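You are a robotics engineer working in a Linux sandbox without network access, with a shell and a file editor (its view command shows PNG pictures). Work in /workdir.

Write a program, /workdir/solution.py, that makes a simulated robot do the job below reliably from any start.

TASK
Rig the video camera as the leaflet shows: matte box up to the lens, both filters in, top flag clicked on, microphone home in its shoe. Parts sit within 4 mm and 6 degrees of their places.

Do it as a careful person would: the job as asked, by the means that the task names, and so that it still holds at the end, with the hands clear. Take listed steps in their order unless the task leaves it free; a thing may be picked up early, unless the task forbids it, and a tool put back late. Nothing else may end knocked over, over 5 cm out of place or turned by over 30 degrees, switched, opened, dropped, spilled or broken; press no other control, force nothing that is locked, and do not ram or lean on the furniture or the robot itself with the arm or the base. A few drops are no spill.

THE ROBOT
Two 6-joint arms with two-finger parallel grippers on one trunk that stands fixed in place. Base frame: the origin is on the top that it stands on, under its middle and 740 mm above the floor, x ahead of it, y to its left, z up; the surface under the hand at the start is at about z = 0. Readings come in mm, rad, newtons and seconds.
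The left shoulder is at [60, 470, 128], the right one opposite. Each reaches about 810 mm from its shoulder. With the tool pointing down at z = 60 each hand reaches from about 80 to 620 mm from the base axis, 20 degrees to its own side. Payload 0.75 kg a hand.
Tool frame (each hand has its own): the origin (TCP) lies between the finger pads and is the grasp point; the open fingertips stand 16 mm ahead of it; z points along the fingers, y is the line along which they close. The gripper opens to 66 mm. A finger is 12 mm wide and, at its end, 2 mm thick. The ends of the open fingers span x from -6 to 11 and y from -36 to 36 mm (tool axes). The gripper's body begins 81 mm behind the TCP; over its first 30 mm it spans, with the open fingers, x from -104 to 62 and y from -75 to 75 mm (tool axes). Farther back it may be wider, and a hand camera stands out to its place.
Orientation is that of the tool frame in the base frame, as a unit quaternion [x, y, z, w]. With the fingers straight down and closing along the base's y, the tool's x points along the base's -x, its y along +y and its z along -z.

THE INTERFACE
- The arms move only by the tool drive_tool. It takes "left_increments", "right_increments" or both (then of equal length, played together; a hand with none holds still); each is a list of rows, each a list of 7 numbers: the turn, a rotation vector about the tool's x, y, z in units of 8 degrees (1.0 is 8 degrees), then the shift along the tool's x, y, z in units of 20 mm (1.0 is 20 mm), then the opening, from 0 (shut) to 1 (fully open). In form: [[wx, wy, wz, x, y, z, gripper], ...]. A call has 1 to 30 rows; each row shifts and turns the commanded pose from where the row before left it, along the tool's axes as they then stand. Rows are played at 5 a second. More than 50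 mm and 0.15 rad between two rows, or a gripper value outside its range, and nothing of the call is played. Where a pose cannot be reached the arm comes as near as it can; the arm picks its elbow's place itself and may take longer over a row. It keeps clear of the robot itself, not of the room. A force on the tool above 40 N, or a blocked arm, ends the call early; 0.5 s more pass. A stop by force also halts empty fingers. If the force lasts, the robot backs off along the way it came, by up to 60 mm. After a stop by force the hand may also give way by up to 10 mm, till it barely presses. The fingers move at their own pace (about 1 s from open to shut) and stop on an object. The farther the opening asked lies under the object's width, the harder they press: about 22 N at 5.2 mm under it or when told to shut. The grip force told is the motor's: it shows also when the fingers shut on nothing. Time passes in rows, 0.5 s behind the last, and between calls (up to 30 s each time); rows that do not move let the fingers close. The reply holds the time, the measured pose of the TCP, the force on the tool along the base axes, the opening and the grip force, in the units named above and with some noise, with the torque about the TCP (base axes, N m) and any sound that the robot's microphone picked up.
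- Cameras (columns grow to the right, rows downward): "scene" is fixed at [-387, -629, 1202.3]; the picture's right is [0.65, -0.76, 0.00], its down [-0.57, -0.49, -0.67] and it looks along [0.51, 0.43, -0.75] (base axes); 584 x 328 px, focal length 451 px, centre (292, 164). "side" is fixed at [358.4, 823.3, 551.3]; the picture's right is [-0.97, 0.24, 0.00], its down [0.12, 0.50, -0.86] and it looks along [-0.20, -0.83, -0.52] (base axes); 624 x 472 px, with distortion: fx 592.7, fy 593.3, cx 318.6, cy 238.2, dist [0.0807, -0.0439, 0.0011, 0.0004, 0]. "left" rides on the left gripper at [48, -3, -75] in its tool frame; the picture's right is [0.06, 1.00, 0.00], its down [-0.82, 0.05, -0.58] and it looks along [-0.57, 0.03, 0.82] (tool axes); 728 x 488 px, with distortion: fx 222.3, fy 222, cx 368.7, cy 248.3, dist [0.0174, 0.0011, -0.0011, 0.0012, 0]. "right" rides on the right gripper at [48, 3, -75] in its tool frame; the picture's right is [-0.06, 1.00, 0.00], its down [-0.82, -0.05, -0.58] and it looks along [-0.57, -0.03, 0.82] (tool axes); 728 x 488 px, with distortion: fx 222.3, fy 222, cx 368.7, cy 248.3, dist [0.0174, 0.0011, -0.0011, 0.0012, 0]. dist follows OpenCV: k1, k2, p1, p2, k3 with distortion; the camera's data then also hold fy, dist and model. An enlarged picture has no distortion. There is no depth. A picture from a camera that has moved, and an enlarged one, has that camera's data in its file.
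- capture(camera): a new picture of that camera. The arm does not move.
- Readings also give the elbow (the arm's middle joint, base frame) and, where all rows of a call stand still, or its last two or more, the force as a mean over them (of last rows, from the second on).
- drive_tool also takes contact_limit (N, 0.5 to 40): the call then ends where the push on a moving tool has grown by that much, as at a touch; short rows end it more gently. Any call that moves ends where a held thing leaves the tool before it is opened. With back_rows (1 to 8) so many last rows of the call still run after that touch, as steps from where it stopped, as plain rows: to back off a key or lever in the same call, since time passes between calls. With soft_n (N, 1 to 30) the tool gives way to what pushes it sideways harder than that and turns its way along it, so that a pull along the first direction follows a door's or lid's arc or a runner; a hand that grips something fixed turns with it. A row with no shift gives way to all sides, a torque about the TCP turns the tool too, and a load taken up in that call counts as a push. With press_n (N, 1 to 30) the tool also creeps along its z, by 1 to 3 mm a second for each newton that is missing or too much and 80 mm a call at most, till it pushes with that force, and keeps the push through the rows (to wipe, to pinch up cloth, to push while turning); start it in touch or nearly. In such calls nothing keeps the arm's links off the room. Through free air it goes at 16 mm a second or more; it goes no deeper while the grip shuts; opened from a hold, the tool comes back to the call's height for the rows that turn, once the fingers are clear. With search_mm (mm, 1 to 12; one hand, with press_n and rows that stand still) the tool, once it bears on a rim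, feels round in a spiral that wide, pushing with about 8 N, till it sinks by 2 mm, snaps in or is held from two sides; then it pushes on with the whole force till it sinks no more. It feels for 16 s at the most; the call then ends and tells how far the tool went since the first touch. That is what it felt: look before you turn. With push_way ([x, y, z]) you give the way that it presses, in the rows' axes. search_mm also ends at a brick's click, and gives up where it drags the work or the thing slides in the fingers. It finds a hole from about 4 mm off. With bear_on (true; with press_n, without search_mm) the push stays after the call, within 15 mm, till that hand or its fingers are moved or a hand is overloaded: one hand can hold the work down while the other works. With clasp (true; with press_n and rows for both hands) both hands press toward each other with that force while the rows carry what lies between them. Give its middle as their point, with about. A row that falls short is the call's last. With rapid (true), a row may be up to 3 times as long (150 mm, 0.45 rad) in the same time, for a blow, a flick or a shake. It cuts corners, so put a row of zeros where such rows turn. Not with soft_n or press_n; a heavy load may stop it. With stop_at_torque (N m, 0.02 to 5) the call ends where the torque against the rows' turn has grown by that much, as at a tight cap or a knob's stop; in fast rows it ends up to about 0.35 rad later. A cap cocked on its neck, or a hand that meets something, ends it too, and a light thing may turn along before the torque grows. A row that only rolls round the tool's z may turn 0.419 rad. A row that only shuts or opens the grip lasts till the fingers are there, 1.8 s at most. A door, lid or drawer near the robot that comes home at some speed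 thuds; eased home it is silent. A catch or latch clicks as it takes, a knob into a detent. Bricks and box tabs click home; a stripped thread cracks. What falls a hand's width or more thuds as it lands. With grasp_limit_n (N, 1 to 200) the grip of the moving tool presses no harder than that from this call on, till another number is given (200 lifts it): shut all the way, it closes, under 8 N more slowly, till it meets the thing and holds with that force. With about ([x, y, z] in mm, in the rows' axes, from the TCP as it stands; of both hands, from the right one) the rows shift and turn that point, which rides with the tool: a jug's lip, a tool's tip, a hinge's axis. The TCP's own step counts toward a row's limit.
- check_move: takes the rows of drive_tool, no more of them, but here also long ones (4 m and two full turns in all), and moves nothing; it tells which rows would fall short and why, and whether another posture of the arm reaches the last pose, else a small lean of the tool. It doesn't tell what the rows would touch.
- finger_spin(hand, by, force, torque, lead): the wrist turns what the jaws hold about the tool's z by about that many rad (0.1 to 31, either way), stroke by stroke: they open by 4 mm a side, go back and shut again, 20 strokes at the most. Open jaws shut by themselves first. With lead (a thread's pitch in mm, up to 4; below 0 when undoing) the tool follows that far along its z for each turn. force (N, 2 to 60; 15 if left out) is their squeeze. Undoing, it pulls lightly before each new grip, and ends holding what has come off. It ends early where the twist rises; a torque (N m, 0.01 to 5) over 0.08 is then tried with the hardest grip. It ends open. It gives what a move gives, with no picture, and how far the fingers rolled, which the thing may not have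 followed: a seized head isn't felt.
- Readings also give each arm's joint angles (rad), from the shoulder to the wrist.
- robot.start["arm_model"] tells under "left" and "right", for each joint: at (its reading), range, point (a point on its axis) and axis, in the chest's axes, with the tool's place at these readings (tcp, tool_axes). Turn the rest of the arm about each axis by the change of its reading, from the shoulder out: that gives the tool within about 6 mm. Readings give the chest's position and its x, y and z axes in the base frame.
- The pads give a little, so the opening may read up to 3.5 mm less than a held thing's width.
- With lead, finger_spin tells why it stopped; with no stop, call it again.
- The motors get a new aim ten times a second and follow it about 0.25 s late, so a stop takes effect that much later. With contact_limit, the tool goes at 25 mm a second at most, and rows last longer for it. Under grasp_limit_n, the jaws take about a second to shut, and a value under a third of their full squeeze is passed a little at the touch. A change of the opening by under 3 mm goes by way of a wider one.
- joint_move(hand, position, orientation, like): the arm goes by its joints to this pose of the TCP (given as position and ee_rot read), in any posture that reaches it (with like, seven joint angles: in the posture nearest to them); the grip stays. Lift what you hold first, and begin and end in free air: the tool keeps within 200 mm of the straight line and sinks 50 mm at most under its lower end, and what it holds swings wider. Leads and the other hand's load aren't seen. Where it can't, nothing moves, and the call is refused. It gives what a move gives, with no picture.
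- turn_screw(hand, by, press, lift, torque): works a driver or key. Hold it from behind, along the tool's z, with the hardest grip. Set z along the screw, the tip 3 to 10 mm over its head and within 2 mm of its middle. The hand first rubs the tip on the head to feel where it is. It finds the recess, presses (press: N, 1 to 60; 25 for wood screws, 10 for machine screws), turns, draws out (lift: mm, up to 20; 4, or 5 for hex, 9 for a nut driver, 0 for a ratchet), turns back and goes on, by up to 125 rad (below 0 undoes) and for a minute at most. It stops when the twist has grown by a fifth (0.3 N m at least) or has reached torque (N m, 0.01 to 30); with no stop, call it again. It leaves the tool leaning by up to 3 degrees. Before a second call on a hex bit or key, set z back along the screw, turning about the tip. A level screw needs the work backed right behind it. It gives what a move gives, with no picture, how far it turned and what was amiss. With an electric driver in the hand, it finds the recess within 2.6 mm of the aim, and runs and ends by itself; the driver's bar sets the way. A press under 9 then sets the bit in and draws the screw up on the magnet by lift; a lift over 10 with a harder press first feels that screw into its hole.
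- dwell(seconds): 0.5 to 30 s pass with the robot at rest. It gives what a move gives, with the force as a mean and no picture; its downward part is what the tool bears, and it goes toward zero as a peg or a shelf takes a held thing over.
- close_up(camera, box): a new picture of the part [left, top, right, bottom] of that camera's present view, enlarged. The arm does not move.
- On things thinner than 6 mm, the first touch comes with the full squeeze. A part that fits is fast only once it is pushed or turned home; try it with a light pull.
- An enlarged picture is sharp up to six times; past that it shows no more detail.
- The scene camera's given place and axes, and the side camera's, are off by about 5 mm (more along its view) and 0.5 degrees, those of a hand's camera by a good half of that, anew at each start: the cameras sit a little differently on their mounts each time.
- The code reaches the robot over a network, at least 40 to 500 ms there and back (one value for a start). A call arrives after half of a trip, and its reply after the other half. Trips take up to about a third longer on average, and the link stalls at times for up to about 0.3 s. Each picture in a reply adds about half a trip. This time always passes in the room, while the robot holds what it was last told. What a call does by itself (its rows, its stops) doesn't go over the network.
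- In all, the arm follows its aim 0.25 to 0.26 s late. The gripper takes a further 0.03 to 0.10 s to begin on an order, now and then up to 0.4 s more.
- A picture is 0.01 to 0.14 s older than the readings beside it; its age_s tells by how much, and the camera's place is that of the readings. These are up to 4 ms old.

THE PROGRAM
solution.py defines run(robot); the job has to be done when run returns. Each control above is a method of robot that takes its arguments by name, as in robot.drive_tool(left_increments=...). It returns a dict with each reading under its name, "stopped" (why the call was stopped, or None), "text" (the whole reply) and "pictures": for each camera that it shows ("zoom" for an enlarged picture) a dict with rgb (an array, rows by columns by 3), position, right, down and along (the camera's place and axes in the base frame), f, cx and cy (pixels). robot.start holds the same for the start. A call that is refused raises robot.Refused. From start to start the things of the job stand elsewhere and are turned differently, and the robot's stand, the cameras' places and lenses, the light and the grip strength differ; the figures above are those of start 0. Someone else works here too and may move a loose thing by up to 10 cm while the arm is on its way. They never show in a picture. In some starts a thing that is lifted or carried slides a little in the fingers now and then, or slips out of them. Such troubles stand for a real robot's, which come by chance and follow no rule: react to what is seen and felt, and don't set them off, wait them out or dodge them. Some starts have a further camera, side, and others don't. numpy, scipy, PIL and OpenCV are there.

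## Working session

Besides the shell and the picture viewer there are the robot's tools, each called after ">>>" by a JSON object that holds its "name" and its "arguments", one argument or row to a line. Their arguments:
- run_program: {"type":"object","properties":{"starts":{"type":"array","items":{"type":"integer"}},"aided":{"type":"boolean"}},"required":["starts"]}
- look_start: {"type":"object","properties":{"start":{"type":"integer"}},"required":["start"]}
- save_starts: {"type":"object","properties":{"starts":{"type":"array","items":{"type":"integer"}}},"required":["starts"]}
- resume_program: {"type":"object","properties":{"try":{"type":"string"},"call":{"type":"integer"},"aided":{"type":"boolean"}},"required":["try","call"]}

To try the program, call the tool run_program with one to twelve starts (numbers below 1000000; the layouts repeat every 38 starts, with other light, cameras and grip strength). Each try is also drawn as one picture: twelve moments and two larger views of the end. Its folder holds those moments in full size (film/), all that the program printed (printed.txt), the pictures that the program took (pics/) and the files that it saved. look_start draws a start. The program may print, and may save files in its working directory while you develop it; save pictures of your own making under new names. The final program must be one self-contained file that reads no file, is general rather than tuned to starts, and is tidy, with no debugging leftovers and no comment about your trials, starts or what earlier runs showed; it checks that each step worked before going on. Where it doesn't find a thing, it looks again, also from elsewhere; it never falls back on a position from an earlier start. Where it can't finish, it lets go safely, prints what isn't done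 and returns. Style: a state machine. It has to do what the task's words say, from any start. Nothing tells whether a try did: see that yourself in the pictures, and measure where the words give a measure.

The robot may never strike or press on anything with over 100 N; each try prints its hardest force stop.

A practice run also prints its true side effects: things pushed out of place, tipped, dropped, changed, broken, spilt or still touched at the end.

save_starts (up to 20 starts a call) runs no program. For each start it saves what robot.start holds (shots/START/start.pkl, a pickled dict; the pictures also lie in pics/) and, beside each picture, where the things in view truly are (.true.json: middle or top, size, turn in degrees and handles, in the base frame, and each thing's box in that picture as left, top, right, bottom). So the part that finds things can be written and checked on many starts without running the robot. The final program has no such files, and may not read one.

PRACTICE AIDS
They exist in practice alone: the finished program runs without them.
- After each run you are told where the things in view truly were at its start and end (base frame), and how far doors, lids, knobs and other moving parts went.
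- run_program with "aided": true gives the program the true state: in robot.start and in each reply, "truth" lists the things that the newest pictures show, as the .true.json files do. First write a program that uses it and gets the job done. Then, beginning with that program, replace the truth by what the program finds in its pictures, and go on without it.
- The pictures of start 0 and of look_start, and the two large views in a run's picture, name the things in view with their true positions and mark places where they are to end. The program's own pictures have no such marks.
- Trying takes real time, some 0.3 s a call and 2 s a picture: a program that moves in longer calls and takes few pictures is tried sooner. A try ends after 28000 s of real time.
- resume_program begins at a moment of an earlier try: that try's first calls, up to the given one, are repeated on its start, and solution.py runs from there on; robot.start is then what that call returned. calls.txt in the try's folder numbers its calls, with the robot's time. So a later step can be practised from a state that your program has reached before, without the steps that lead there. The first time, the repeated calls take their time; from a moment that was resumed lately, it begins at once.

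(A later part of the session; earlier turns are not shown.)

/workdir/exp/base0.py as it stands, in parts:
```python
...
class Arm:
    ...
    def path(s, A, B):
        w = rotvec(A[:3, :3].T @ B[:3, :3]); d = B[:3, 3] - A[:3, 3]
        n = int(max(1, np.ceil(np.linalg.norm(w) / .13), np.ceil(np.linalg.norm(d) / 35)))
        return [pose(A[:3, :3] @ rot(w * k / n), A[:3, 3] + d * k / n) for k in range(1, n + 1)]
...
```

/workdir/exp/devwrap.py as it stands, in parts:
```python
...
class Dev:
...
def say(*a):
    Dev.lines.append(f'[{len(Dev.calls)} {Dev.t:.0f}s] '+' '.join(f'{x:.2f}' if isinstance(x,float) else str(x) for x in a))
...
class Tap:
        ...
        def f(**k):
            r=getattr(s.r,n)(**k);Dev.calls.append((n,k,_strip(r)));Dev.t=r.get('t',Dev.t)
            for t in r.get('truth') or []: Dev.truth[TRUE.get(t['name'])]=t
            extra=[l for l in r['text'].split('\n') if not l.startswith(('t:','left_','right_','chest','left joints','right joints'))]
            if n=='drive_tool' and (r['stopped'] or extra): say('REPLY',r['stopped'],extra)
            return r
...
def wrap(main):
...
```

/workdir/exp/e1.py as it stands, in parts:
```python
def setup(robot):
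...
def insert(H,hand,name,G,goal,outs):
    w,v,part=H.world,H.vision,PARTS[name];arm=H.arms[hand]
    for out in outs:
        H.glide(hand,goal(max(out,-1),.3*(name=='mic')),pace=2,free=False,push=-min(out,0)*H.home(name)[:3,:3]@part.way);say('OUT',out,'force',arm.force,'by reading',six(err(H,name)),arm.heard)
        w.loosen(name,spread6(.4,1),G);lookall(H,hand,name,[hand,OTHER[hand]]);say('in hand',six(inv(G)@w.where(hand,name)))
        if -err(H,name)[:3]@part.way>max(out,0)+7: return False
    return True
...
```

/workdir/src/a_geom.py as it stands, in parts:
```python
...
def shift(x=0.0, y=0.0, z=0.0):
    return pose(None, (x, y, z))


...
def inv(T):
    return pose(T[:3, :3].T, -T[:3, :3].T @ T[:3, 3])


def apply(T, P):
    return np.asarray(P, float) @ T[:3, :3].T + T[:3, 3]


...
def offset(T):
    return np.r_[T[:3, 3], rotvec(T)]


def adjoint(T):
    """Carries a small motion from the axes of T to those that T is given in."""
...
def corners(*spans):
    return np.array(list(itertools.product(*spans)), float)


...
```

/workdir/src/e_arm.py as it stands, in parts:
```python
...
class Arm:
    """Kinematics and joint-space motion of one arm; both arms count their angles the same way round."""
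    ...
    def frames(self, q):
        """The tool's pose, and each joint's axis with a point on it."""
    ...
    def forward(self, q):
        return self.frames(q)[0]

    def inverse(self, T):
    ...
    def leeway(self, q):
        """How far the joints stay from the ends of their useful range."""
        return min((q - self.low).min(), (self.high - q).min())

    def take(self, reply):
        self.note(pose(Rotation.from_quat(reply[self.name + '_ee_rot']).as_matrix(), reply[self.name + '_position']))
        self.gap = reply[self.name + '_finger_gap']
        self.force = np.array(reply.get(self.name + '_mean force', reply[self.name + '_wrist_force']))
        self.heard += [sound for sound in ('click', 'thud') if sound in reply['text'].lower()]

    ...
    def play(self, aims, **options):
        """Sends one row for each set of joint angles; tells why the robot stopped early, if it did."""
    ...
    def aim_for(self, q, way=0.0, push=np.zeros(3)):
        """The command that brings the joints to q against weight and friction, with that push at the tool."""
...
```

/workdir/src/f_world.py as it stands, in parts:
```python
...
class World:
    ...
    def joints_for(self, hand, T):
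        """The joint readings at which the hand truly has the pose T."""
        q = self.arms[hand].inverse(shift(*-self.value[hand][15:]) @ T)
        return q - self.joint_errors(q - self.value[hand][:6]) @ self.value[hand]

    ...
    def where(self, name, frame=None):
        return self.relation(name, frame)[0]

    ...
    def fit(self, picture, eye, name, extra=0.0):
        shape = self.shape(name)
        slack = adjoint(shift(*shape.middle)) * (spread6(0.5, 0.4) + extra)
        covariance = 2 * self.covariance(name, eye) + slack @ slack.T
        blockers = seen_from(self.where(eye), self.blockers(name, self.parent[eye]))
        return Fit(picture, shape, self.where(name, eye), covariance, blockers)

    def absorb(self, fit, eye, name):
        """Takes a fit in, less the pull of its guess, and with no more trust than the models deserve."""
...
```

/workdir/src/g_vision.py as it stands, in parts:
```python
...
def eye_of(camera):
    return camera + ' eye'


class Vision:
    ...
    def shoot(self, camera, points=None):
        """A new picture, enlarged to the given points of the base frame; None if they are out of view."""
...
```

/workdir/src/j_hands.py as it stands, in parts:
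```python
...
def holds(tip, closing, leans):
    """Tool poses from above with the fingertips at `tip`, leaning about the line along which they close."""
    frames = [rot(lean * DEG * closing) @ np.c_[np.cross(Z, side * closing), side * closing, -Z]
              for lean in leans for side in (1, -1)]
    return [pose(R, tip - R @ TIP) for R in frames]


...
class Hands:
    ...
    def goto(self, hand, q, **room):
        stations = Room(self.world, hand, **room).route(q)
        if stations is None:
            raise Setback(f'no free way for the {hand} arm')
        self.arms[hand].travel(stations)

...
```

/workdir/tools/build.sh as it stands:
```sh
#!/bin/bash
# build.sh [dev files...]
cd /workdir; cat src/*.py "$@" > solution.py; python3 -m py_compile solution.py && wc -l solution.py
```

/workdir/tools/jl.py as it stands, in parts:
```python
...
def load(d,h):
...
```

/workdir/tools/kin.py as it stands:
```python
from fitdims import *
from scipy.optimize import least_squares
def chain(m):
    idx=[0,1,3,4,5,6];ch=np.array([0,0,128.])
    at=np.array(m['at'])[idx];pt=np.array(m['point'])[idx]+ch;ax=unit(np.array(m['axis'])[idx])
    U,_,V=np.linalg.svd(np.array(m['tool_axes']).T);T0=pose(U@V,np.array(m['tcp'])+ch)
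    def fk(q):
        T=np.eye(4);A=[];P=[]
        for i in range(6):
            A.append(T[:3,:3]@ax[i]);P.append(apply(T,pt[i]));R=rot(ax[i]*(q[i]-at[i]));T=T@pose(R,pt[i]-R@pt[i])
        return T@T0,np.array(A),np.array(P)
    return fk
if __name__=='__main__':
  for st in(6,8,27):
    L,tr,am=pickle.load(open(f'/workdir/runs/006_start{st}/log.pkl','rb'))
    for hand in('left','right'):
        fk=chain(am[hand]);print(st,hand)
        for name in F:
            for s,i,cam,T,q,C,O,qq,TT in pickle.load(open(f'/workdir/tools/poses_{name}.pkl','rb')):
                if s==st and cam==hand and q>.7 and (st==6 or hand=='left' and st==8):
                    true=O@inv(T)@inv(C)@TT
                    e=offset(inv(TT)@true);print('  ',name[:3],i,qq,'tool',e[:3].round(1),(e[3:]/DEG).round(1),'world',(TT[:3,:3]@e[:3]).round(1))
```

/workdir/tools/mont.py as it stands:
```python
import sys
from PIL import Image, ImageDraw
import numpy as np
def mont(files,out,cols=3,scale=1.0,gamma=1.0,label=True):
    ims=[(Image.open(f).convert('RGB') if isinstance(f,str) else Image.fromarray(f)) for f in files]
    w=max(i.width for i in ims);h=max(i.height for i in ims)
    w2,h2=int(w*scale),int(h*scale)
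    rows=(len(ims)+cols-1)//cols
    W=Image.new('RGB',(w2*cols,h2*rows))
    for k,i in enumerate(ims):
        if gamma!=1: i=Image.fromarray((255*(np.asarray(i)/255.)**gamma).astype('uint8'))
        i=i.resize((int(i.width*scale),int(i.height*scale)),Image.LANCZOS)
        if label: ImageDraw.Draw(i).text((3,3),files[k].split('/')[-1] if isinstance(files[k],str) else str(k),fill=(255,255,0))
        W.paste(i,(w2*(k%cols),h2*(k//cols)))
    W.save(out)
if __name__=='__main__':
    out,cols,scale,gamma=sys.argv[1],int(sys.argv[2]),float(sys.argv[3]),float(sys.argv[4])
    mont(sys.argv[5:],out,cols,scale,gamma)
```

View /workdir/view/a.png

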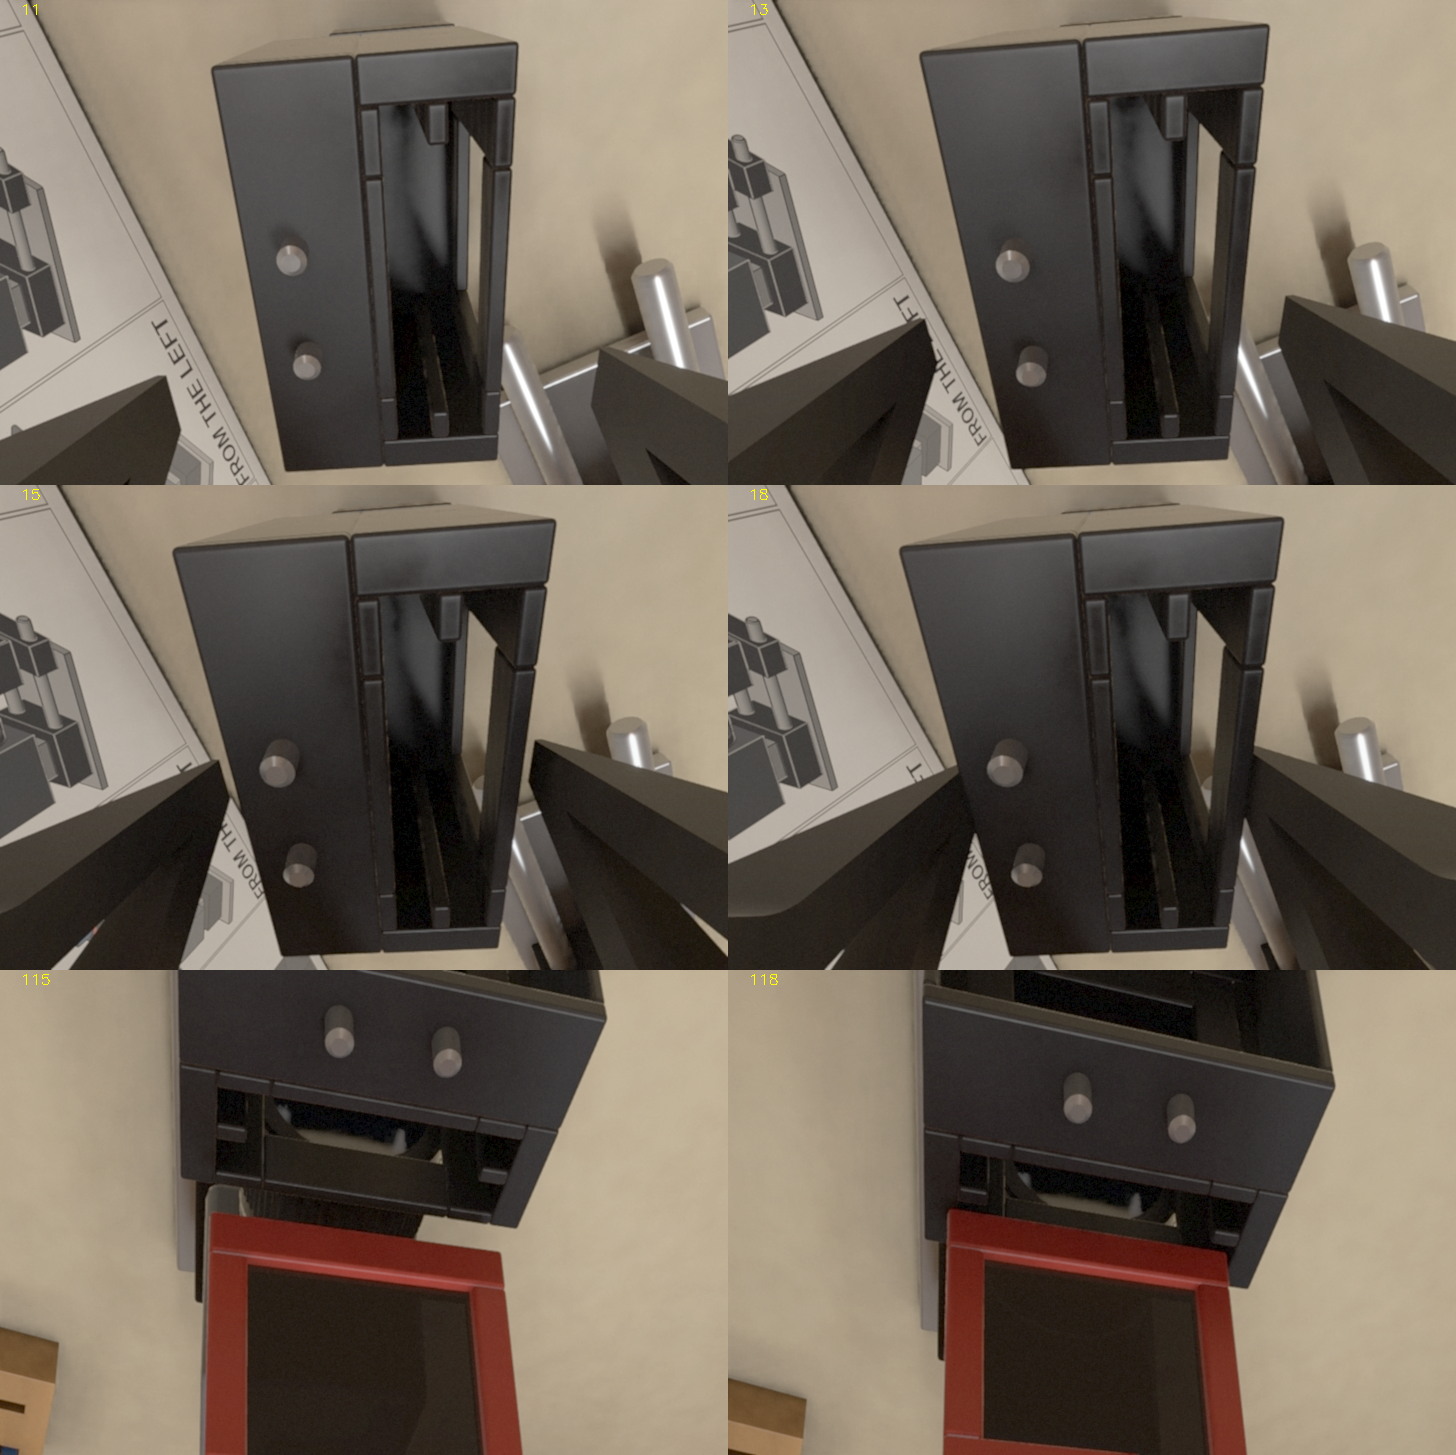

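```bash
cd /workdir; grep -v '  fit' runs/010_start30/log.txt | cut -c1-220 | head -60; grep '  fit' runs/010_start30/log.txt | sed -n 30,46p; cat runs/010_start30/printed.txt | tail -5
```

```text
[9 11s] grip box right [ 0.  0. -1.] [ 0. -1.  0.] 0.52 0.85
[15 26s]  trim (0.7 0.3 0.2 | 0.2 0.2 -0.4)
[16 28s] gap 55.60
[17 28s] in hand (0.7 0.1 0.2 | 0.1 0.1 -0.4)
[19 34s] lifted (0.7 0.0 0.3 | 0.0 0.1 -0.4) 55.60 [-1.7 -1.9 -5.4]
[22 41s]  err right (87.2 1.8 -2.0 | 0.1 -0.4 0.3) scene (87.0 1.8 -2.3 | 0.2 -0.3 0.2)
[22 41s] watch False 1.25 [-617.51  -18.83  358.37]
[23 41s]  err left (87.0 1.8 -2.3 | 0.2 -0.3 0.2)
[26 47s]  err right (68.7 -1.7 -1.0 | -0.3 -0.2 0.2) left (68.7 -1.7 -0.9 | -0.3 -0.2 0.1)
[31 57s]  trim (0.6 -1.7 -0.9 | -0.3 -0.2 0.1) (0.3 0.3 -0.7 | -0.1 -0.0 0.1) (-1.3 1.4 -0.4 | 0.2 0.2 0.0) (-1.3 1.5 -0.3 | 0.2 0.2 0.0) (0.2 0.5 -0.5 | -0.1 -0.0 0.1) (-0.7 -0.4 -0.3 | -0.2 0.1 0.0)
[32 59s] PECK 0 force [-2.  -4.  -2.3] by reading (65.5 1.7 -0.5 | 0.2 -0.5 -0.1) []
[34 59s]  err right (66.2 0.2 -0.3 | -0.4 -0.7 -0.0) left (66.2 0.1 -0.3 | -0.4 -0.7 -0.0)
[37 62s]  err right (68.2 1.9 -1.7 | -0.1 -0.1 0.3) left (68.2 1.9 -1.7 | -0.1 -0.1 0.3)
[41 70s]  trim (0.1 1.9 -1.7 | -0.1 -0.1 0.3) (0.2 0.6 -1.7 | -0.2 -0.2 0.1) (-1.1 -0.1 -1.5 | -0.2 0.1 0.1) (-1.7 0.7 0.4 | -0.1 0.3 0.1) (-0.5 -0.3 0.0 | -0.2 0.2 0.1)
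[42 72s] PECK 1 force [-1.4 -7.1 -4.4] by reading (66.1 0.8 -1.0 | 0.1 -0.6 0.1) []
[44 72s]  err right (66.6 0.8 -1.0 | 0.0 -0.6 0.1) left (66.5 0.8 -0.9 | 0.0 -0.6 0.0)
[47 75s]  err right (66.6 0.4 -0.5 | 0.1 0.1 0.2) left (66.6 0.4 -0.5 | 0.1 0.1 0.2)
[49 80s]  trim (-1.5 0.4 -0.5 | 0.1 0.1 0.2) (-0.9 0.4 -0.3 | 0.1 0.0 0.1) (-0.7 -0.1 -0.3 | -0.0 0.0 0.1)
[50 82s] PECK 2 force [-2.7 -7.2 -5.5] by reading (66.4 -0.3 -1.4 | -0.1 -0.6 -0.0) []
[52 82s]  err right (66.6 -0.6 -1.5 | -0.1 -0.6 0.1) left (66.5 -0.6 -1.4 | -0.1 -0.6 0.1)
[55 85s]  err right (68.0 0.2 -0.8 | -0.0 0.1 0.1) left (67.9 0.2 -0.8 | -0.0 0.1 0.1)
[59 93s]  trim (-0.2 0.2 -0.8 | -0.0 0.1 0.1) (0.3 -0.2 -0.6 | -0.1 0.1 0.1) (0.0 0.5 -0.4 | 0.0 0.1 0.1) (-1.3 0.6 0.1 | 0.0 0.3 0.0) (-0.6 0.1 0.2 | -0.1 0.2 0.1)
[60 96s] PECK 3 force [ 1.6 -0.3  1.3] by reading (65.1 0.1 0.5 | -0.0 -0.7 0.1) []
[62 96s]  err right (65.3 -0.2 0.6 | -0.1 -0.6 0.1) left (65.3 -0.2 0.6 | -0.1 -0.6 0.1)
[65 99s]  err right (68.2 0.3 -0.9 | -0.2 -0.1 0.3) left (68.2 0.3 -0.9 | -0.2 -0.1 0.3)
[67 103s]  trim (0.1 0.3 -0.9 | -0.2 -0.1 0.3) (1.3 -0.1 -0.6 | -0.2 -0.2 0.3) (1.3 0.2 -0.1 | -0.2 -0.2 0.3)
[68 106s] PECK 4 force [-0.8 -4.  -2.2] by reading (64.2 1.3 0.6 | 0.2 -0.1 0.0) []
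[70 106s]  err right (64.7 -0.1 0.8 | -0.4 -0.4 0.0) left (64.7 -0.1 0.8 | -0.4 -0.4 0.0)
[73 109s]  err right (68.9 2.0 0.1 | 0.2 -0.2 -0.2) left (68.9 2.0 0.1 | 0.2 -0.2 -0.2)
[74 112s]  trim (0.8 2.0 0.1 | 0.2 -0.2 -0.2) (-0.0 0.2 0.0 | 0.3 -0.2 0.1)
[75 114s] PECK 5 force [-1.9 -4.5 -2.3] by reading (65.4 0.3 -0.2 | 0.1 -0.3 0.2) []
[77 114s]  err right (65.9 -0.5 -0.3 | -0.1 -0.4 0.3) left (65.9 -0.5 -0.3 | -0.1 -0.4 0.3)
[80 117s]  err right (68.7 -1.1 -0.6 | -0.0 -0.2 0.1) left (68.7 -1.1 -0.6 | -0.0 -0.2 0.1)
[85 126s]  trim (0.6 -1.1 -0.6 | -0.0 -0.2 0.1) (-0.0 -0.4 0.2 | 0.1 -0.0 -0.0) (0.1 -0.4 0.2 | 0.1 -0.0 -0.0) (2.1 1.2 0.1 | 0.3 -0.5 0.1) (0.6 -0.5 0.3 | 0.1 -0.2 -0.0) (-0.3 0.2 0.2 | 0.2 -0.0 -0.0)
[86 129s] PECK 6 force [-2.6 -5.9 -4.1] by reading (64.9 -0.3 0.2 | 0.1 -0.3 0.1) []
[88 129s]  err right (65.2 -0.4 0.4 | 0.0 -0.3 0.1) left (65.2 -0.4 0.4 | 0.0 -0.3 0.1)
[91 132s]  err right (67.6 -0.2 -0.2 | -0.1 0.1 -0.2) left (67.6 -0.2 -0.1 | -0.1 0.1 -0.2)
[91 132s]  trim (-0.5 -0.2 -0.1 | -0.1 0.1 -0.2)
[92 135s] PECK 7 force [-0.2 -1.5  0.5] by reading (65.2 -0.1 0.3 | -0.0 -0.6 -0.2) []
[94 135s]  err right (65.4 -0.2 0.2 | 0.0 -0.6 -0.2) left (65.4 -0.2 0.2 | 0.0 -0.6 -0.2)
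[95 140s] OUT 50 force [-0.9 -4.8  3.7] by reading (57.0 3.9 0.6 | 0.4 -0.7 -0.8) []
[97 140s]  err right (64.5 0.1 0.4 | -1.4 -4.2 -1.1) left (64.5 0.1 0.4 | -1.4 -4.2 -1.2)
[97 140s] in hand (1.1 -0.4 0.7 | -3.9 -3.5 -0.7)
[97 140s] cpu 17.05
[22 41s]   fit scene rig q0.88 n452 s1 (0.6 -0.6 1.3 | 0.0 0.3 0.1) 
[22 41s]   fit scene box q0.81 n554 s3 (1.3 -1.8 2.4 | 0.2 0.2 -0.1) 
[23 41s]   fit left rig q0.87 n213 s1 (0.4 0.2 0.8 | -0.1 -0.1 0.2) 
[25 47s]   fit right box q0.67 n600 s0 (0.0 -0.1 0.1 | -0.1 -0.1 0.0) 
[25 47s]   fit right rig q0.70 n600 s0 (0.0 -0.3 0.4 | 0.1 0.1 -0.1) 
[26 47s]   fit left rig q0.85 n264 s2 (0.7 -0.1 -1.2 | 0.1 0.3 -0.1) 
[33 59s]   fit right box q0.65 n600 s0 (0.2 -0.7 0.1 | -0.6 -0.1 -0.0) 
[33 59s]   fit right rig q0.70 n600 s0 (0.2 -0.2 0.4 | 0.0 0.0 -0.1) 
[34 59s]   fit left rig q0.85 n253 s3 (0.8 0.0 -1.1 | 0.0 0.5 -0.0) 
[36 62s]   fit right box q0.65 n600 s0 (0.0 -0.0 0.0 | -0.1 -0.0 -0.0) 
[36 62s]   fit right rig q0.68 n600 s0 (0.1 0.0 0.3 | -0.0 0.0 -0.0) 
[37 62s]   fit left rig q0.87 n247 s2 (1.5 0.1 -0.0 | 0.0 -0.3 0.0) 
[43 72s]   fit right box q0.67 n600 s0 (0.1 0.0 0.1 | -0.0 -0.1 -0.0) 
[43 72s]   fit right rig q0.70 n600 s0 (0.1 -0.1 0.3 | 0.1 0.0 0.0) 
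[44 72s]   fit left rig q0.84 n253 s0 (0.2 0.1 0.2 | -0.0 -0.2 0.1) 
[46 75s]   fit right box q0.67 n600 s0 (-0.0 0.0 -0.0 | 0.0 0.0 0.1) 
[46 75s]   fit right rig q0.69 n600 s1 (-0.2 -0.5 -0.0 | 0.1 0.1 0.0) 
box stuck
```

```bash
cd /workdir; cat exp/e2.py; ls runs; cat tools/kin2.py | head -40
```

```text
def main(robot):
    h='right';arm=Arm(robot,h);rs=np.random.default_rng(1)
    T=pose(rot(np.pi*Y),arm.reading[:3,3]+[0,0,10])
    r=robot.joint_move(hand=h,position=T[:3,3].tolist(),orientation=[0.,1.,0.,0.]);print(r['text'][:200],r['t']);arm.take(r);arm.aim=T
    L=[]
    def go(tag,aims):
        arm.play(aims);L.append((tag,np.array(aims),arm.q,np.array(Dev.calls[-1][2][h+'_joint angles']),arm.force))
    def trav(b):
        a=arm.inverse(arm.aim);go('go',arm.between(a,b,25,.12)+[b]*2)
    P=[]
    while len(P)<22:
        az=rs.uniform(-.1,.5);T=shift(*arm.shoulder)@turn(az*Z)@pose(rot(rs.uniform(-.5,.5)*X)@rot((np.pi-rs.uniform(-.2,1.2))*Y)@rot(rs.uniform(-2,2)*Z),(rs.uniform(180,560),0,rs.uniform(170,260)))
        q=arm.inverse(T)
        if arm.leeway(q)>.1: P.append(q)
    for k,q in enumerate(P):
        trav(q)
        for s in(1,-1):
            a=arm.inverse(arm.aim);b=q+s*.04;go('edge',[a+(b-a)*t for t in np.linspace(0,1,12)]+[b])
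    for q in(arm.inverse(pose(rot(np.pi*Y),(330,-470,250))),arm.inverse(pose(rot((np.pi-.2)*Y),(600,-470,200)))):
        trav(q)
        for v in list(range(0,24,2))+list(range(24,-24,-2))+list(range(-24,24,2)): go('tri',[q+v*1e-3])
        for k in range(40):
            d=rs.choice([-1,1],6)*(Arm.FRICTION+rs.uniform(0,4e-3,6))
            a=arm.inverse(arm.aim);b=q+d
            go('step' if k<20 else 'ramp',[b]*3 if k<20 else [a+(b-a)*t for t in(.4,.7,.85,.95,1,1)])
    pickle.dump(L,open('L.pkl','wb'))
run=wrap(main)
002_start1
004_start6
005_start6
006_start27
006_start6
006_start8
007_start4
007_start8
008_start14
008_start6
009_start4
009_start6
009_start8
010_start19
010_start30
010_start6
from kin import *
def data(st,hand):
    out=[]
    for j,name in enumerate(F):
        for s,i,cam,T,q,C,O,qq,TT in pickle.load(open(f'/workdir/tools/poses_{name}.pkl','rb')):
            if s==st and cam==hand and q>.7: out.append((j,i,T,O,qq,inv(TT)@C,C))
    return out
def fit(st,hand,use,verbose=False):
    am=pickle.load(open(f'/workdir/shots/{st}/start.pkl','rb'))['arm_model'];fk=chain(am[hand]);D=data(st,hand)
    M=D[0][5]@nudge(np.mean([offset(inv(D[0][5])@d[5]) for d in D],0))
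    sd=dict(off=[.1]*6,mount=[3]*3+[.006]*3,obj=[.7,.7,1,.001,.001,.006]*5,base=[10]*3+[.02]*3,grav=[.05]*4,gain=[.03]*6,tool=[10]*3+[.05]*3,bt=[10]*3)
    keys=['off','mount','obj']+use;S=np.concatenate([sd[k] for k in keys])
    def un(x):
        o={k:np.zeros(len(v)) for k,v in sd.items()};n=0
        for k in keys: o[k]=x[n:n+len(sd[k])];n+=len(sd[k])
        return NS(**o)
    def res(z):
        p=un(z*S);r=[]
        for j,i,T,O,q,_,C in D:
            T0,A,P=fk(q);dq=p.off+p.gain*(q-[0,0,1.6,0,1.5,0])
            com=apply(T0,[0,0,-100]);tau=(np.cross(com-P,-Z)*A).sum(1)/[1,400,300,100,100,1];dq[1:5]+=p.grav*tau[1:5]
            W=nudge(p.base+np.r_[p.bt,0,0,0])@fk(q+dq)[0]@inv(T0)@C@inv(M)@nudge(p.tool)@M@nudge(p.mount)
            Wm=O@nudge(p.obj[6*j:6*j+6])@inv(T)
            E=shift(0,-80,130);r.append(offset(inv(W@E)@Wm@E)/([.4]*3+[.003]*3))
        return np.r_[np.concatenate(r),z]
    o=least_squares(res,np.zeros(len(S)),loss='soft_l1',f_scale=2);p=un(o.x*S);r=o.fun[:6*len(D)].reshape(-1,6)*([.4]*3+[.003/DEG]*3)
    print(st,hand,use,'rms',np.sqrt((r**2).mean(0)),'off',p.off/DEG,'mount',p.mount[:3],*[(k,getattr(p,k)*np.where(np.array(sd[k])<1,57.3,1)) for k in use])
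    if verbose:
        for d,x in zip(D,r): print('   ',d[1],x)
if __name__=='__main__':
  for st,hand in((6,'left'),(8,'left'),(27,'left'),(6,'right')):
    for use in([],['bt'],['grav'],['bt','grav'],['gain','grav'],['base','tool','grav','gain']): fit(st,hand,use)
```

```bash
cd /workdir; sed -n '1,13p' exp/e1.py > exp/setup.py; cat > exp/e3.py <<'EOF'
def main(robot):
    arms,w,v,H=setup(robot);h='left';arm=arms[h];L=[]
    R=w.where('rig');G=holds((0,0,0),Y,[40])
    for g in holds((0,0,0),Y,[40,-40]):
        q=w.joints_for(h,R@shift(20,0,290)@g)
        if arm.leeway(q)>0: break
    H.goto(h,q)
    P=apply(R,corners((-50,125),(-50,50),(0,170)))
    def shot(tag):
        p=v.shoot(h,P);f=w.fit(p,eye_of(h),'rig')
        if f.quality>.45: w.absorb(f,eye_of(h),'rig')
        L.append((tag,arm.q.copy(),arm.inverse(arm.aim),f.T,f.information,f.quality,w.where(eye_of(h),h)))
    shot(-1);shot(-1)
    a=arm.aim_for(q)
    for j in range(6):
        A=[.008,.012,.012,.015,.012,.02][j]
        for s in(2,3,2,1,0,-1,-2,-3,-2,-1,0,1,2):
            b=a.copy();b[j]+=A*s;arm.play([b]*2);shot(j)
    N=[]
    T=arm.forward(a)
    for k in range(12):
        arm.play([a]*3);N.append(('rows',arm.q.copy(),Dev.t))
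    for k in range(8):
        arm.take(robot.dwell(seconds=1));N.append(('dwell',arm.q.copy(),Dev.t))
    for k in range(16):
        Tk=shift(z=8*(k%2))@T
        arm.take(robot.joint_move(hand=h,position=Tk[:3,3].tolist(),orientation=Rotation.from_matrix(T[:3,:3]).as_quat().tolist()));N.append(('jm',arm.q.copy(),Dev.t))
    for n in N: say(n[0],(n[1]-q)*1e3,n[2])
    pickle.dump((L,N),open('L.pkl','wb'))
run=wrap(main)
EOF
tools/build.sh exp/devwrap.py exp/setup.py exp/e3.py
```

```text
1286 solution.py
```

>>> {"name": "run_program", "arguments": {
  "starts": [19],
  "aided": true
}}

```text
start 19: the program ran to its end; ended at 177 s after 204 calls; force stops 0; side effects: none; picture: runs/011_start19/film.png
truly, at the start (base frame, mm): matte box middle [368.0, -227.0, 75.0], turned -23.0 degrees; red filter middle [499.0, 191.0, 61.0], turned -105.0 degrees; blue filter middle [511.0, 237.0, 61.0], turned -105.0 degrees; orange microphone middle [105.0, 313.0, 22.0], turned -135.0 degrees; top flag middle [335.0, -458.0, 8.0], turned 92.0 degrees; video camera middle [318.0, -30.0, 88.0], turned -90.0 degrees; leaflet middle [564.0, -240.0, 133.0], turned -100.0 degrees; filter stand middle [505.0, 214.0, 15.0], turned -105.0 degrees
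truly, at the end (base frame, mm): matte box middle [368.0, -227.0, 75.0], turned -23.0 degrees; red filter middle [499.0, 191.0, 61.0], turned -105.0 degrees; blue filter middle [511.0, 237.0, 61.0], turned -105.0 degrees; orange microphone middle [105.0, 313.0, 22.0], turned -135.0 degrees; top flag middle [335.0, -458.0, 8.0], turned 92.0 degrees; video camera middle [318.0, -30.0, 88.0], turned -90.0 degrees; leaflet middle [564.0, -240.0, 133.0], turned -100.0 degrees; filter stand middle [505.0, 214.0, 15.0], turned -105.0 degrees
```

```bash
cd /workdir; grep -v '  fit' runs/011_start19/log.txt | cut -c1-150; cat > tools/bl.py <<'EOF'
import sys;sys.path.insert(0,'/workdir/tools')
from dev import *
from types import SimpleNamespace as NS
d='runs/'+sys.argv[1];S=pickle.load(open(d+'/log.pkl','rb'))[0];L,N=pickle.load(open(d+'/L.pkl','rb'));arm=Arm(NS(start=S),'left')
M=L[-1][6];_,q0,_,T0,*_=L[1];W=arm.forward(q0)@M@T0
for tag,q,aim,T,I,ql,_ in L:
    F,ax,pt=arm.frames(q);pred=inv(F@M)@W;r=offset(inv(pred)@T)
    J=-adjoint(inv(W))@np.r_[np.cross(pt,ax).T,ax.T]
    dq=np.linalg.solve(J.T@I@J+np.eye(6)/.005**2,J.T@I@r)
    print(tag,'q',np.round((q-q0)*1e3,1),'hidden',np.round(dq*1e3,1),round(ql,2))
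EOF
python3 tools/bl.py 011_start19
```

```text
[204 177s] rows [-0.75 -3.35  0.89 -1.43 -1.69  6.31] 134.80
[204 177s] rows [-0.75 -3.35  0.89 -1.43 -1.69  6.31] 136.10
[204 177s] rows [-0.75 -3.35  0.89 -1.43 -1.69  6.31] 137.30
[204 177s] rows [-0.75 -3.35  0.89 -1.43 -1.69  6.31] 138.60
[204 177s] rows [-0.75 -3.49  1.46 -1.48 -2.09  6.48] 139.90
[204 177s] rows [-0.75 -3.49  1.46 -1.48 -2.09  6.48] 141.10
[204 177s] rows [-1.13 -5.59  5.47 -0.33 -6.41  4.31] 142.40
[204 177s] rows [-1.01 -6.01  6.14 -0.43 -6.6   4.52] 143.60
[204 177s] rows [-1.01 -6.01  6.14 -0.43 -6.6   4.52] 144.90
[204 177s] rows [-1.01 -6.01  6.14 -0.43 -6.6   4.52] 146.20
[204 177s] rows [-1.01 -6.01  6.14 -0.43 -6.6   4.52] 147.40
[204 177s] rows [-1.01 -6.01  6.14 -0.43 -6.6   4.52] 148.70
[204 177s] dwell [-1.01 -6.01  6.14 -0.43 -6.6   4.52] 150.30
[204 177s] dwell [-0.83 -5.73  5.69 -0.51 -6.38  4.62] 152.00
[204 177s] dwell [-0.83 -5.73  5.69 -0.51 -6.38  4.62] 153.60
[204 177s] dwell [-0.83 -5.6   5.12 -0.45 -5.98  4.46] 155.30
[204 177s] dwell [-0.83 -5.6   5.12 -0.45 -5.98  4.46] 156.90
[204 177s] dwell [-0.83 -5.6   5.12 -0.45 -5.98  4.46] 158.60
[204 177s] dwell [-0.72 -6.01  5.8  -0.55 -6.17  4.67] 160.20
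[204 177s] dwell [-0.72 -6.01  5.8  -0.55 -6.17  4.67] 161.90
[204 177s] jm [ 0.16 -5.33  5.02 -3.32 -4.24  5.2 ] 162.80
[204 177s] jm [ -0.79  -4.14 -36.2    2.61  28.24 -11.76] 163.70
[204 177s] jm [ 0.01 -3.66 -7.93  0.25  2.55 -6.13] 164.60
[204 177s] jm [ -0.63  -1.46 -41.6    1.96  31.38  -9.76] 165.60
[204 177s] jm [-0.07 -2.17 -8.82  0.93  2.09 -7.54] 166.50
[204 177s] jm [ -0.27  -1.98 -37.17   1.82  29.16 -11.2 ] 167.40
[204 177s] jm [ 0.35 -2.73 -7.91  0.66  1.92 -7.02] 168.30
[204 177s] jm [ -0.15  -0.36 -40.14   1.9   30.47 -11.6 ] 169.20
[204 177s] jm [-0.73 -1.86 -8.16  3.13  1.29 -7.88] 170.10
[204 177s] jm [  0.05  -1.6  -35.21   1.26  27.77  -8.67] 171.10
[204 177s] jm [ 0.41 -2.04 -5.6  -0.79  0.88 -4.59] 172.00
[204 177s] jm [ -0.85  -1.94 -38.01   2.6   27.87 -11.67] 172.90
[204 177s] jm [-0.39 -1.6  -6.41  2.36  1.39 -7.16] 173.90
[204 177s] jm [ -0.31  -2.17 -34.28   1.42  27.32  -8.86] 174.80
[204 177s] jm [ 0.37 -1.87 -9.45  0.02  2.42 -5.69] 175.70
[204 177s] jm [ -0.37  -1.51 -34.3    1.39  26.7   -8.67] 176.60
[204 177s] cpu 18.16
-1 q [ 0.1 -0.3  0.4 -0.1  0.1  0.1] hidden [-0.1  0.3 -0.1 -0.  -0.3  0. ] 0.9
-1 q [0. 0. 0. 0. 0. 0.] hidden [-0.  0. -0. -0. -0.  0.] 0.89
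0 q [12.   6.1 -6.3 -6.6  3.9  6.4] hidden [ 0.1  0.3 -0.5  0.1 -0.9  0.1] 0.91
0 q [18.4  7.3 -8.3 -6.2  4.7  6.7] hidden [-0.2  0.3 -0.7 -0.1 -1.2  0.2] 0.91
0 q [18.3  6.4 -6.3 -9.3 -0.3  8.1] hidden [  0.6   7.  -11.7   0.6   5.9  -8. ] 0.9
0 q [11.   8.  -9.6 -8.4  0.1  7.8] hidden [ 1.2  5.2 -8.6 -1.6  4.9 -4.5] 0.9
0 q [ 4.6  6.7 -7.2 -9.5 -2.5  7.9] hidden [ 1.6  4.7 -8.1 -1.6  5.  -4.3] 0.91
0 q [ -6.6  10.9 -14.2  -5.1  -1.    4.2] hidden [-4.3  2.2 -8.9  7.8  8.2  2.1] 0.9
0 q [ -9.8  11.5 -10.7 -11.1  -4.    9.8] hidden [-3.8 -0.5 -5.4  6.3  8.1  9.2] 0.93
0 q [-21.4  11.7  -9.8  -9.9   4.6  10.2] hidden [-0.2 -3.  -1.2  1.4  6.   3.3] 0.92
0 q [-21.7  11.6 -11.4  -4.2   5.1  10.1] hidden [-2.9  1.  -8.3  6.6 11.   4.3] 0.91
0 q [-12.6  12.5 -13.9  -4.4   9.7   9.4] hidden [-3.6  0.1 -5.   6.3  7.4  8.6] 0.91
0 q [ -2.1  12.7 -11.6  -7.8  -0.6  12.8] hidden [ -3.3   4.1 -10.6   6.3   8.6  -0.5] 0.88
0 q [ 3.5 11.3 -9.3 -8.4 -1.7 12.6] hidden [-2.6  2.2 -6.7  5.   4.9  0.2] 0.89
0 q [ 13.2  11.8 -11.  -11.4   1.3  12.4] hidden [  0.8   6.5 -11.8   1.    6.8  -8.8] 0.89
1 q [  4.1  20.8  -7.3 -11.7  -5.7  12.9] hidden [ 0.2 -0.8 -0.5  0.2  0.1  0.2] 0.9
1 q [ 2.5 35.6 -8.6 -6.9 -2.9 11.1] hidden [ 0.4  0.2 -0.5  0.5 -0.6  0.4] 0.88
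1 q [  2.   36.9 -10.5  -5.6   2.    6.7] hidden [ 0.4  0.3 -0.7  0.5 -0.8  0.5] 0.88
1 q [  2.2  36.9 -11.5  -6.8  12.2   7.4] hidden [ 0.4  0.8 -0.5  0.6 -1.   0.5] 0.87
1 q [ 2.1 27.9 -7.2 -6.4  8.   7.5] hidden [ 0.1  0.9 -0.7  0.4 -1.4  0.4] 0.87
1 q [ 1.4 10.3 -9.2 -6.9 -1.   6.8] hidden [ 0.3 -0.6 -0.2  0.2  0.3  0.1] 0.91
1 q [ 1.1  5.9 -8.9 -5.7  4.8  8.5] hidden [-4.2 -0.3 -1.9  7.2  1.6  3. ] 0.88
1 q [  0.9 -11.1  -7.5  -5.4   2.    8.6] hidden [ -3.7   3.3 -10.    5.4   9.4   6.8] 0.91
1 q [  1.3 -11.2  -1.5  -9.5   0.5   8.8] hidden [-5.  -0.4 -4.8  7.   6.3  8. ] 0.91
1 q [ 0.6 -5.4 -6.2 -6.8  2.4  8. ] hidden [-4.4 -0.8 -3.3  7.1  4.1  5.5] 0.9
1 q [ 1.1 -1.3 -6.1 -7.2 -5.2 10.3] hidden [-3.9  2.2 -8.5  6.2  7.5  3.8] 0.89
1 q [ 0.9 18.  -7.3 -9.   4.7  9.3] hidden [ 0.2 -0.3 -0.4  0.5  0.1  0.6] 0.88
1 q [ 1.1 28.3 -7.6 -9.4  0.9  9.9] hidden [ 0.1 -0.  -0.4  0.5 -0.1  0.7] 0.88
2 q [ 0.8 27.7  9.9 -9.5 -2.5  9.9] hidden [ 0.4  0.9 -0.7  0.8 -1.1  0.9] 0.88
2 q [  0.5  24.1  31.1  -7.1 -10.8   9.9] hidden [-0.3  1.9 -3.3  4.2 -0.1 -3.8] 0.86
2 q [ 0.7 24.2  7.4 -5.1  8.5  7.5] hidden [ 0.1  1.8 -0.9  0.7 -1.9  1.3] 0.88
2 q [ 0.7 25.7 -2.7 -4.7  5.3  7.4] hidden [-0.1  1.1 -0.4  0.5 -0.8  1.1] 0.88
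2 q [  0.5  24.1 -10.1  -2.9   6.    7.7] hidden [ 0.1  0.8 -0.4  0.5 -0.7  0.7] 0.88
2 q [  0.   23.7 -16.3  -2.5   0.8   7.1] hidden [ 2.8  0.1 -0.4 -4.4  0.3  0.9] 0.9
2 q [  0.1  22.3 -30.6  -3.1  -1.2   7.4] hidden [ -3.8   3.6 -10.4   7.2   7.4  -2.3] 0.9
2 q [  0.1  22.8 -50.4  -6.5   5.9   6.4] hidden [ -3.4   6.2 -13.8   4.8  11.1   1.8] 0.9
2 q [ -0.2  22.7 -40.5  -5.7   3.9   6. ] hidden [ -3.2   4.4 -12.8   5.7  11.4   1.4] 0.92
2 q [ -0.   23.2 -24.9  -6.9  -3.7   6.4] hidden [-2.8  2.6 -8.8  5.4  7.5 -0.9] 0.92
2 q [  0.1  20.8 -17.4  -8.7   5.   10.7] hidden [-3.3  2.8 -7.5  6.   5.7  1.9] 0.87
2 q [ 0.2 21.8 -0.1 -8.8 -2.8 12. ] hidden [-0.   0.1 -0.2  0.5  0.1  1. ] 0.88
2 q [ 0.2 20.4  5.2 -9.3  6.6 12.4] hidden [ 0.3  1.1 -0.6  0.8 -1.   1.2] 0.88
3 q [ 0.2 21.1  3.8 18.  -0.7 12.4] hidden [-0.1  1.3 -0.9  0.5 -1.5  1.2] 0.87
3 q [-0.1 20.7  2.2 34.4 -3.1 12.4] hidden [-0.2  1.9 -1.2  0.6 -2.4  1.5] 0.87
3 q [ 0.1 19.3  2.3 28.8 -1.   9.8] hidden [-0.3  1.8 -1.3  0.5 -2.5  1.3] 0.88
3 q [-0.4 18.8 -4.9 12.1 -3.2  9.7] hidden [ 0.1  0.7 -0.9  0.4 -1.3  0.9] 0.88
3 q [-0.3 20.3 -9.  -7.5  0.4 10.1] hidden [ 3.2  0.4  0.  -5.   0.8  1. ] 0.9
3 q [ -0.2  18.4  -4.9 -22.2  -0.7  11. ] hidden [-4.2  0.  -2.2  7.1  1.5  3.6] 0.88
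3 q [ -0.4  18.1  -9.6 -34.6   2.2   9.3] hidden [-4.3 -0.7 -2.9  7.2  4.2  5.5] 0.88
3 q [ -0.6  18.1 -10.  -53.9  -0.4   9. ] hidden [-3.9 -1.4 -5.1  7.5  9.1  8.9] 0.91
3 q [ -0.3  17.8  -9.2 -44.2  -0.5  10.8] hidden [-4.4 -1.  -5.1  7.2  8.3  9. ] 0.91
3 q [ -0.4  16.9  -8.1 -18.7  -0.7  11.1] hidden [-4.2 -1.  -2.2  7.5  2.5  3.8] 0.89
3 q [ -0.5  18.7 -11.8 -10.5   3.1  10.4] hidden [-2.4  3.1 -6.6  4.7  5.1  0.9] 0.87
3 q [-0.5 17.2 -9.1  2.6 -3.6 10.8] hidden [ 3.7 -0.4 -0.3 -5.5  0.6  0.7] 0.92
3 q [-0.3 16.  -7.2 14.   5.8 11.8] hidden [ 0.   0.6 -1.   0.5 -1.4  1. ] 0.88
4 q [-0.6 16.4 -9.2  0.9 22.  10.1] hidden [ 3.3  1.3 -0.5 -4.7 -0.5  1.8] 0.89
4 q [ -0.6  17.4 -10.4 -10.1  32.6  10.6] hidden [ 0.2  0.9 -0.2  0.7 -0.4  1.1] 0.88
4 q [ -0.5  17.6 -12.3 -10.2  32.6  10.6] hidden [-3.9  1.1 -1.3  7.1  0.1  2.4] 0.85
4 q [-0.7 16.9 -9.  -5.6 10.1 10.3] hidden [ 0.1  0.3 -0.4  0.4 -0.4  0.7] 0.89
4 q [ -0.9  17.3 -12.   -5.4   9.2   9.9] hidden [-3.3  0.3 -1.2  5.8  0.4  2.2] 0.87
4 q [ -0.4  15.6  -2.4  -7.7 -16.7  11.4] hidden [ 4.3 -0.8 -0.2 -6.9  1.3  0.5] 0.92
4 q [ -0.2  15.9  -4.6 -11.9 -22.8  11.3] hidden [  6.8   1.3  -3.7 -11.1   4.6  -1. ] 0.95
4 q [ -0.8  14.7   2.2  -8.7 -44.2  11.1] hidden [-0.2  3.8 -8.1  2.3  4.  -7. ] 0.93
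4 q [ -0.8  15.1  -5.6  -7.  -25.4  11. ] hidden [ 0.9  1.6 -6.2  0.3  5.2 -4. ] 0.95
4 q [ -0.5  15.7  -3.   -7.  -20.4  10.9] hidden [ 6.1  1.3 -4.2 -9.7  5.2 -1.1] 0.94
4 q [-0.8 14.7 -6.2 -6.9  2.9 11. ] hidden [-0.3  4.  -7.1  1.3  4.5 -0.9] 0.88
4 q [-0.8 14.6 -6.7 -7.9  7.2 11.1] hidden [-2.9  0.  -1.4  5.8  0.7  2.2] 0.87
4 q [-0.2 14.2 -5.9 -6.3 18.  10.2] hidden [-4.   0.5 -1.5  6.6 -0.   2.3] 0.87
5 q [ -0.4  15.6 -10.9  -6.9  12.4  43.8] hidden [ 4.4  0.5  0.3 -6.8  0.9  0.8] 0.9
5 q [ -0.5  15.1 -11.9  -6.4  11.8  64. ] hidden [ 1.8  3.7 -5.4 -2.7  3.1 -0.9] 0.9
5 q [ -0.8  15.3 -13.1  -6.4   5.7  59.2] hidden [ 1.8  4.7 -7.8 -1.4  5.3 -3.5] 0.9
5 q [ -1.1  15.  -12.5  -6.2  -1.4  37. ] hidden [ 6.4  2.4 -4.  -9.8  4.  -0.9] 0.91
5 q [ -0.6  14.3 -11.1  -9.3   0.9  18.3] hidden [-4.  -0.4 -2.   6.6  1.9  3.5] 0.88
5 q [ -0.5  14.2 -10.4  -9.7   0.8  -4.5] hidden [-4.3 -0.5 -2.2  7.2  1.9  3.6] 0.89
5 q [ -0.7  14.  -10.4  -9.7   0.5 -20.9] hidden [-2.6  0.8 -4.3  4.   4.8  7.6] 0.87
5 q [ -0.5  14.3 -10.8  -9.4   1.2 -44.7] hidden [-4.9 -0.3 -3.2  8.1  3.   5.3] 0.86
5 q [ -0.4  13.3  -8.7  -5.7   1.7 -37.6] hidden [-4.6 -0.3 -2.4  7.1  1.7  4. ] 0.87
5 q [ -0.9  15.2 -10.2  -6.9   4.9 -17.9] hidden [-4.1  0.1 -2.1  7.3  1.6  3.8] 0.86
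5 q [-0.7 14.8 -9.5 -9.8  2.   9.3] hidden [-4.1 -0.6 -2.   7.3  2.3  3.7] 0.88
5 q [ -0.5  13.7  -8.3 -10.2   0.2  29.9] hidden [-2.8  3.3 -7.5  4.9  5.4  1.9] 0.89
5 q [ -0.7  15.  -10.9  -9.3   5.9  46.2] hidden [-2.4  3.2 -6.5  4.6  4.6  0.9] 0.87
```

```bash
cd /workdir; ls runs/008_start6 runs/008_start14; cat > /tmp/p.py <<'EOF'
import pickle,numpy as np
try:
    import matplotlib;print('mpl')
except Exception as e: print(e)
import cv2
im=np.full((1000,1500,3),255,np.uint8)
for r,d in enumerate(('008_start6','008_start14')):
    L=pickle.load(open(f'runs/{d}/L.pkl','rb'));T=[l for l in L if l[0]=='tri']
    for c in range(2):
        t=T[60*c:60*c+60];A=np.array([l[1][-1] for l in t]);Q=np.array([l[3][[0,1,3,4,5,6]] for l in t]);Q2=np.array([l[2] for l in t])
        for j in range(6):
            x0=250*j;y0=250*(2*r+c)+125
            for S,col in((A[:,j]-A[0,j],(0,0,0)),(Q2[:,j]-np.mean(Q2[12:,j]),(0,0,255))):
                P=np.int32(np.c_[x0+4*np.arange(len(S)),y0-S*4000]);cv2.polylines(im,[P],False,col)
cv2.imwrite('view/a.png',im)
EOF
python3 /tmp/p.py
```

```text
runs/008_start14:
calls.txt
film
film.png
log.pkl
log.txt
pics
printed.txt
solution.py

runs/008_start6:
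calls.txt
film
film.png
log.pkl
log.txt
pics
printed.txt
solution.py
No module named 'matplotlib'Traceback (most recent call last):
  File "/tmp/p.py", line 8, in <module>
    L=pickle.load(open(f'runs/{d}/L.pkl','rb'));T=[l for l in L if l[0]=='tri']
                  ~~~~^^^^^^^^^^^^^^^^^^^^^^^^
FileNotFoundError: [Errno 2] No such file or directory: 'runs/008_start6/L.pkl'
```

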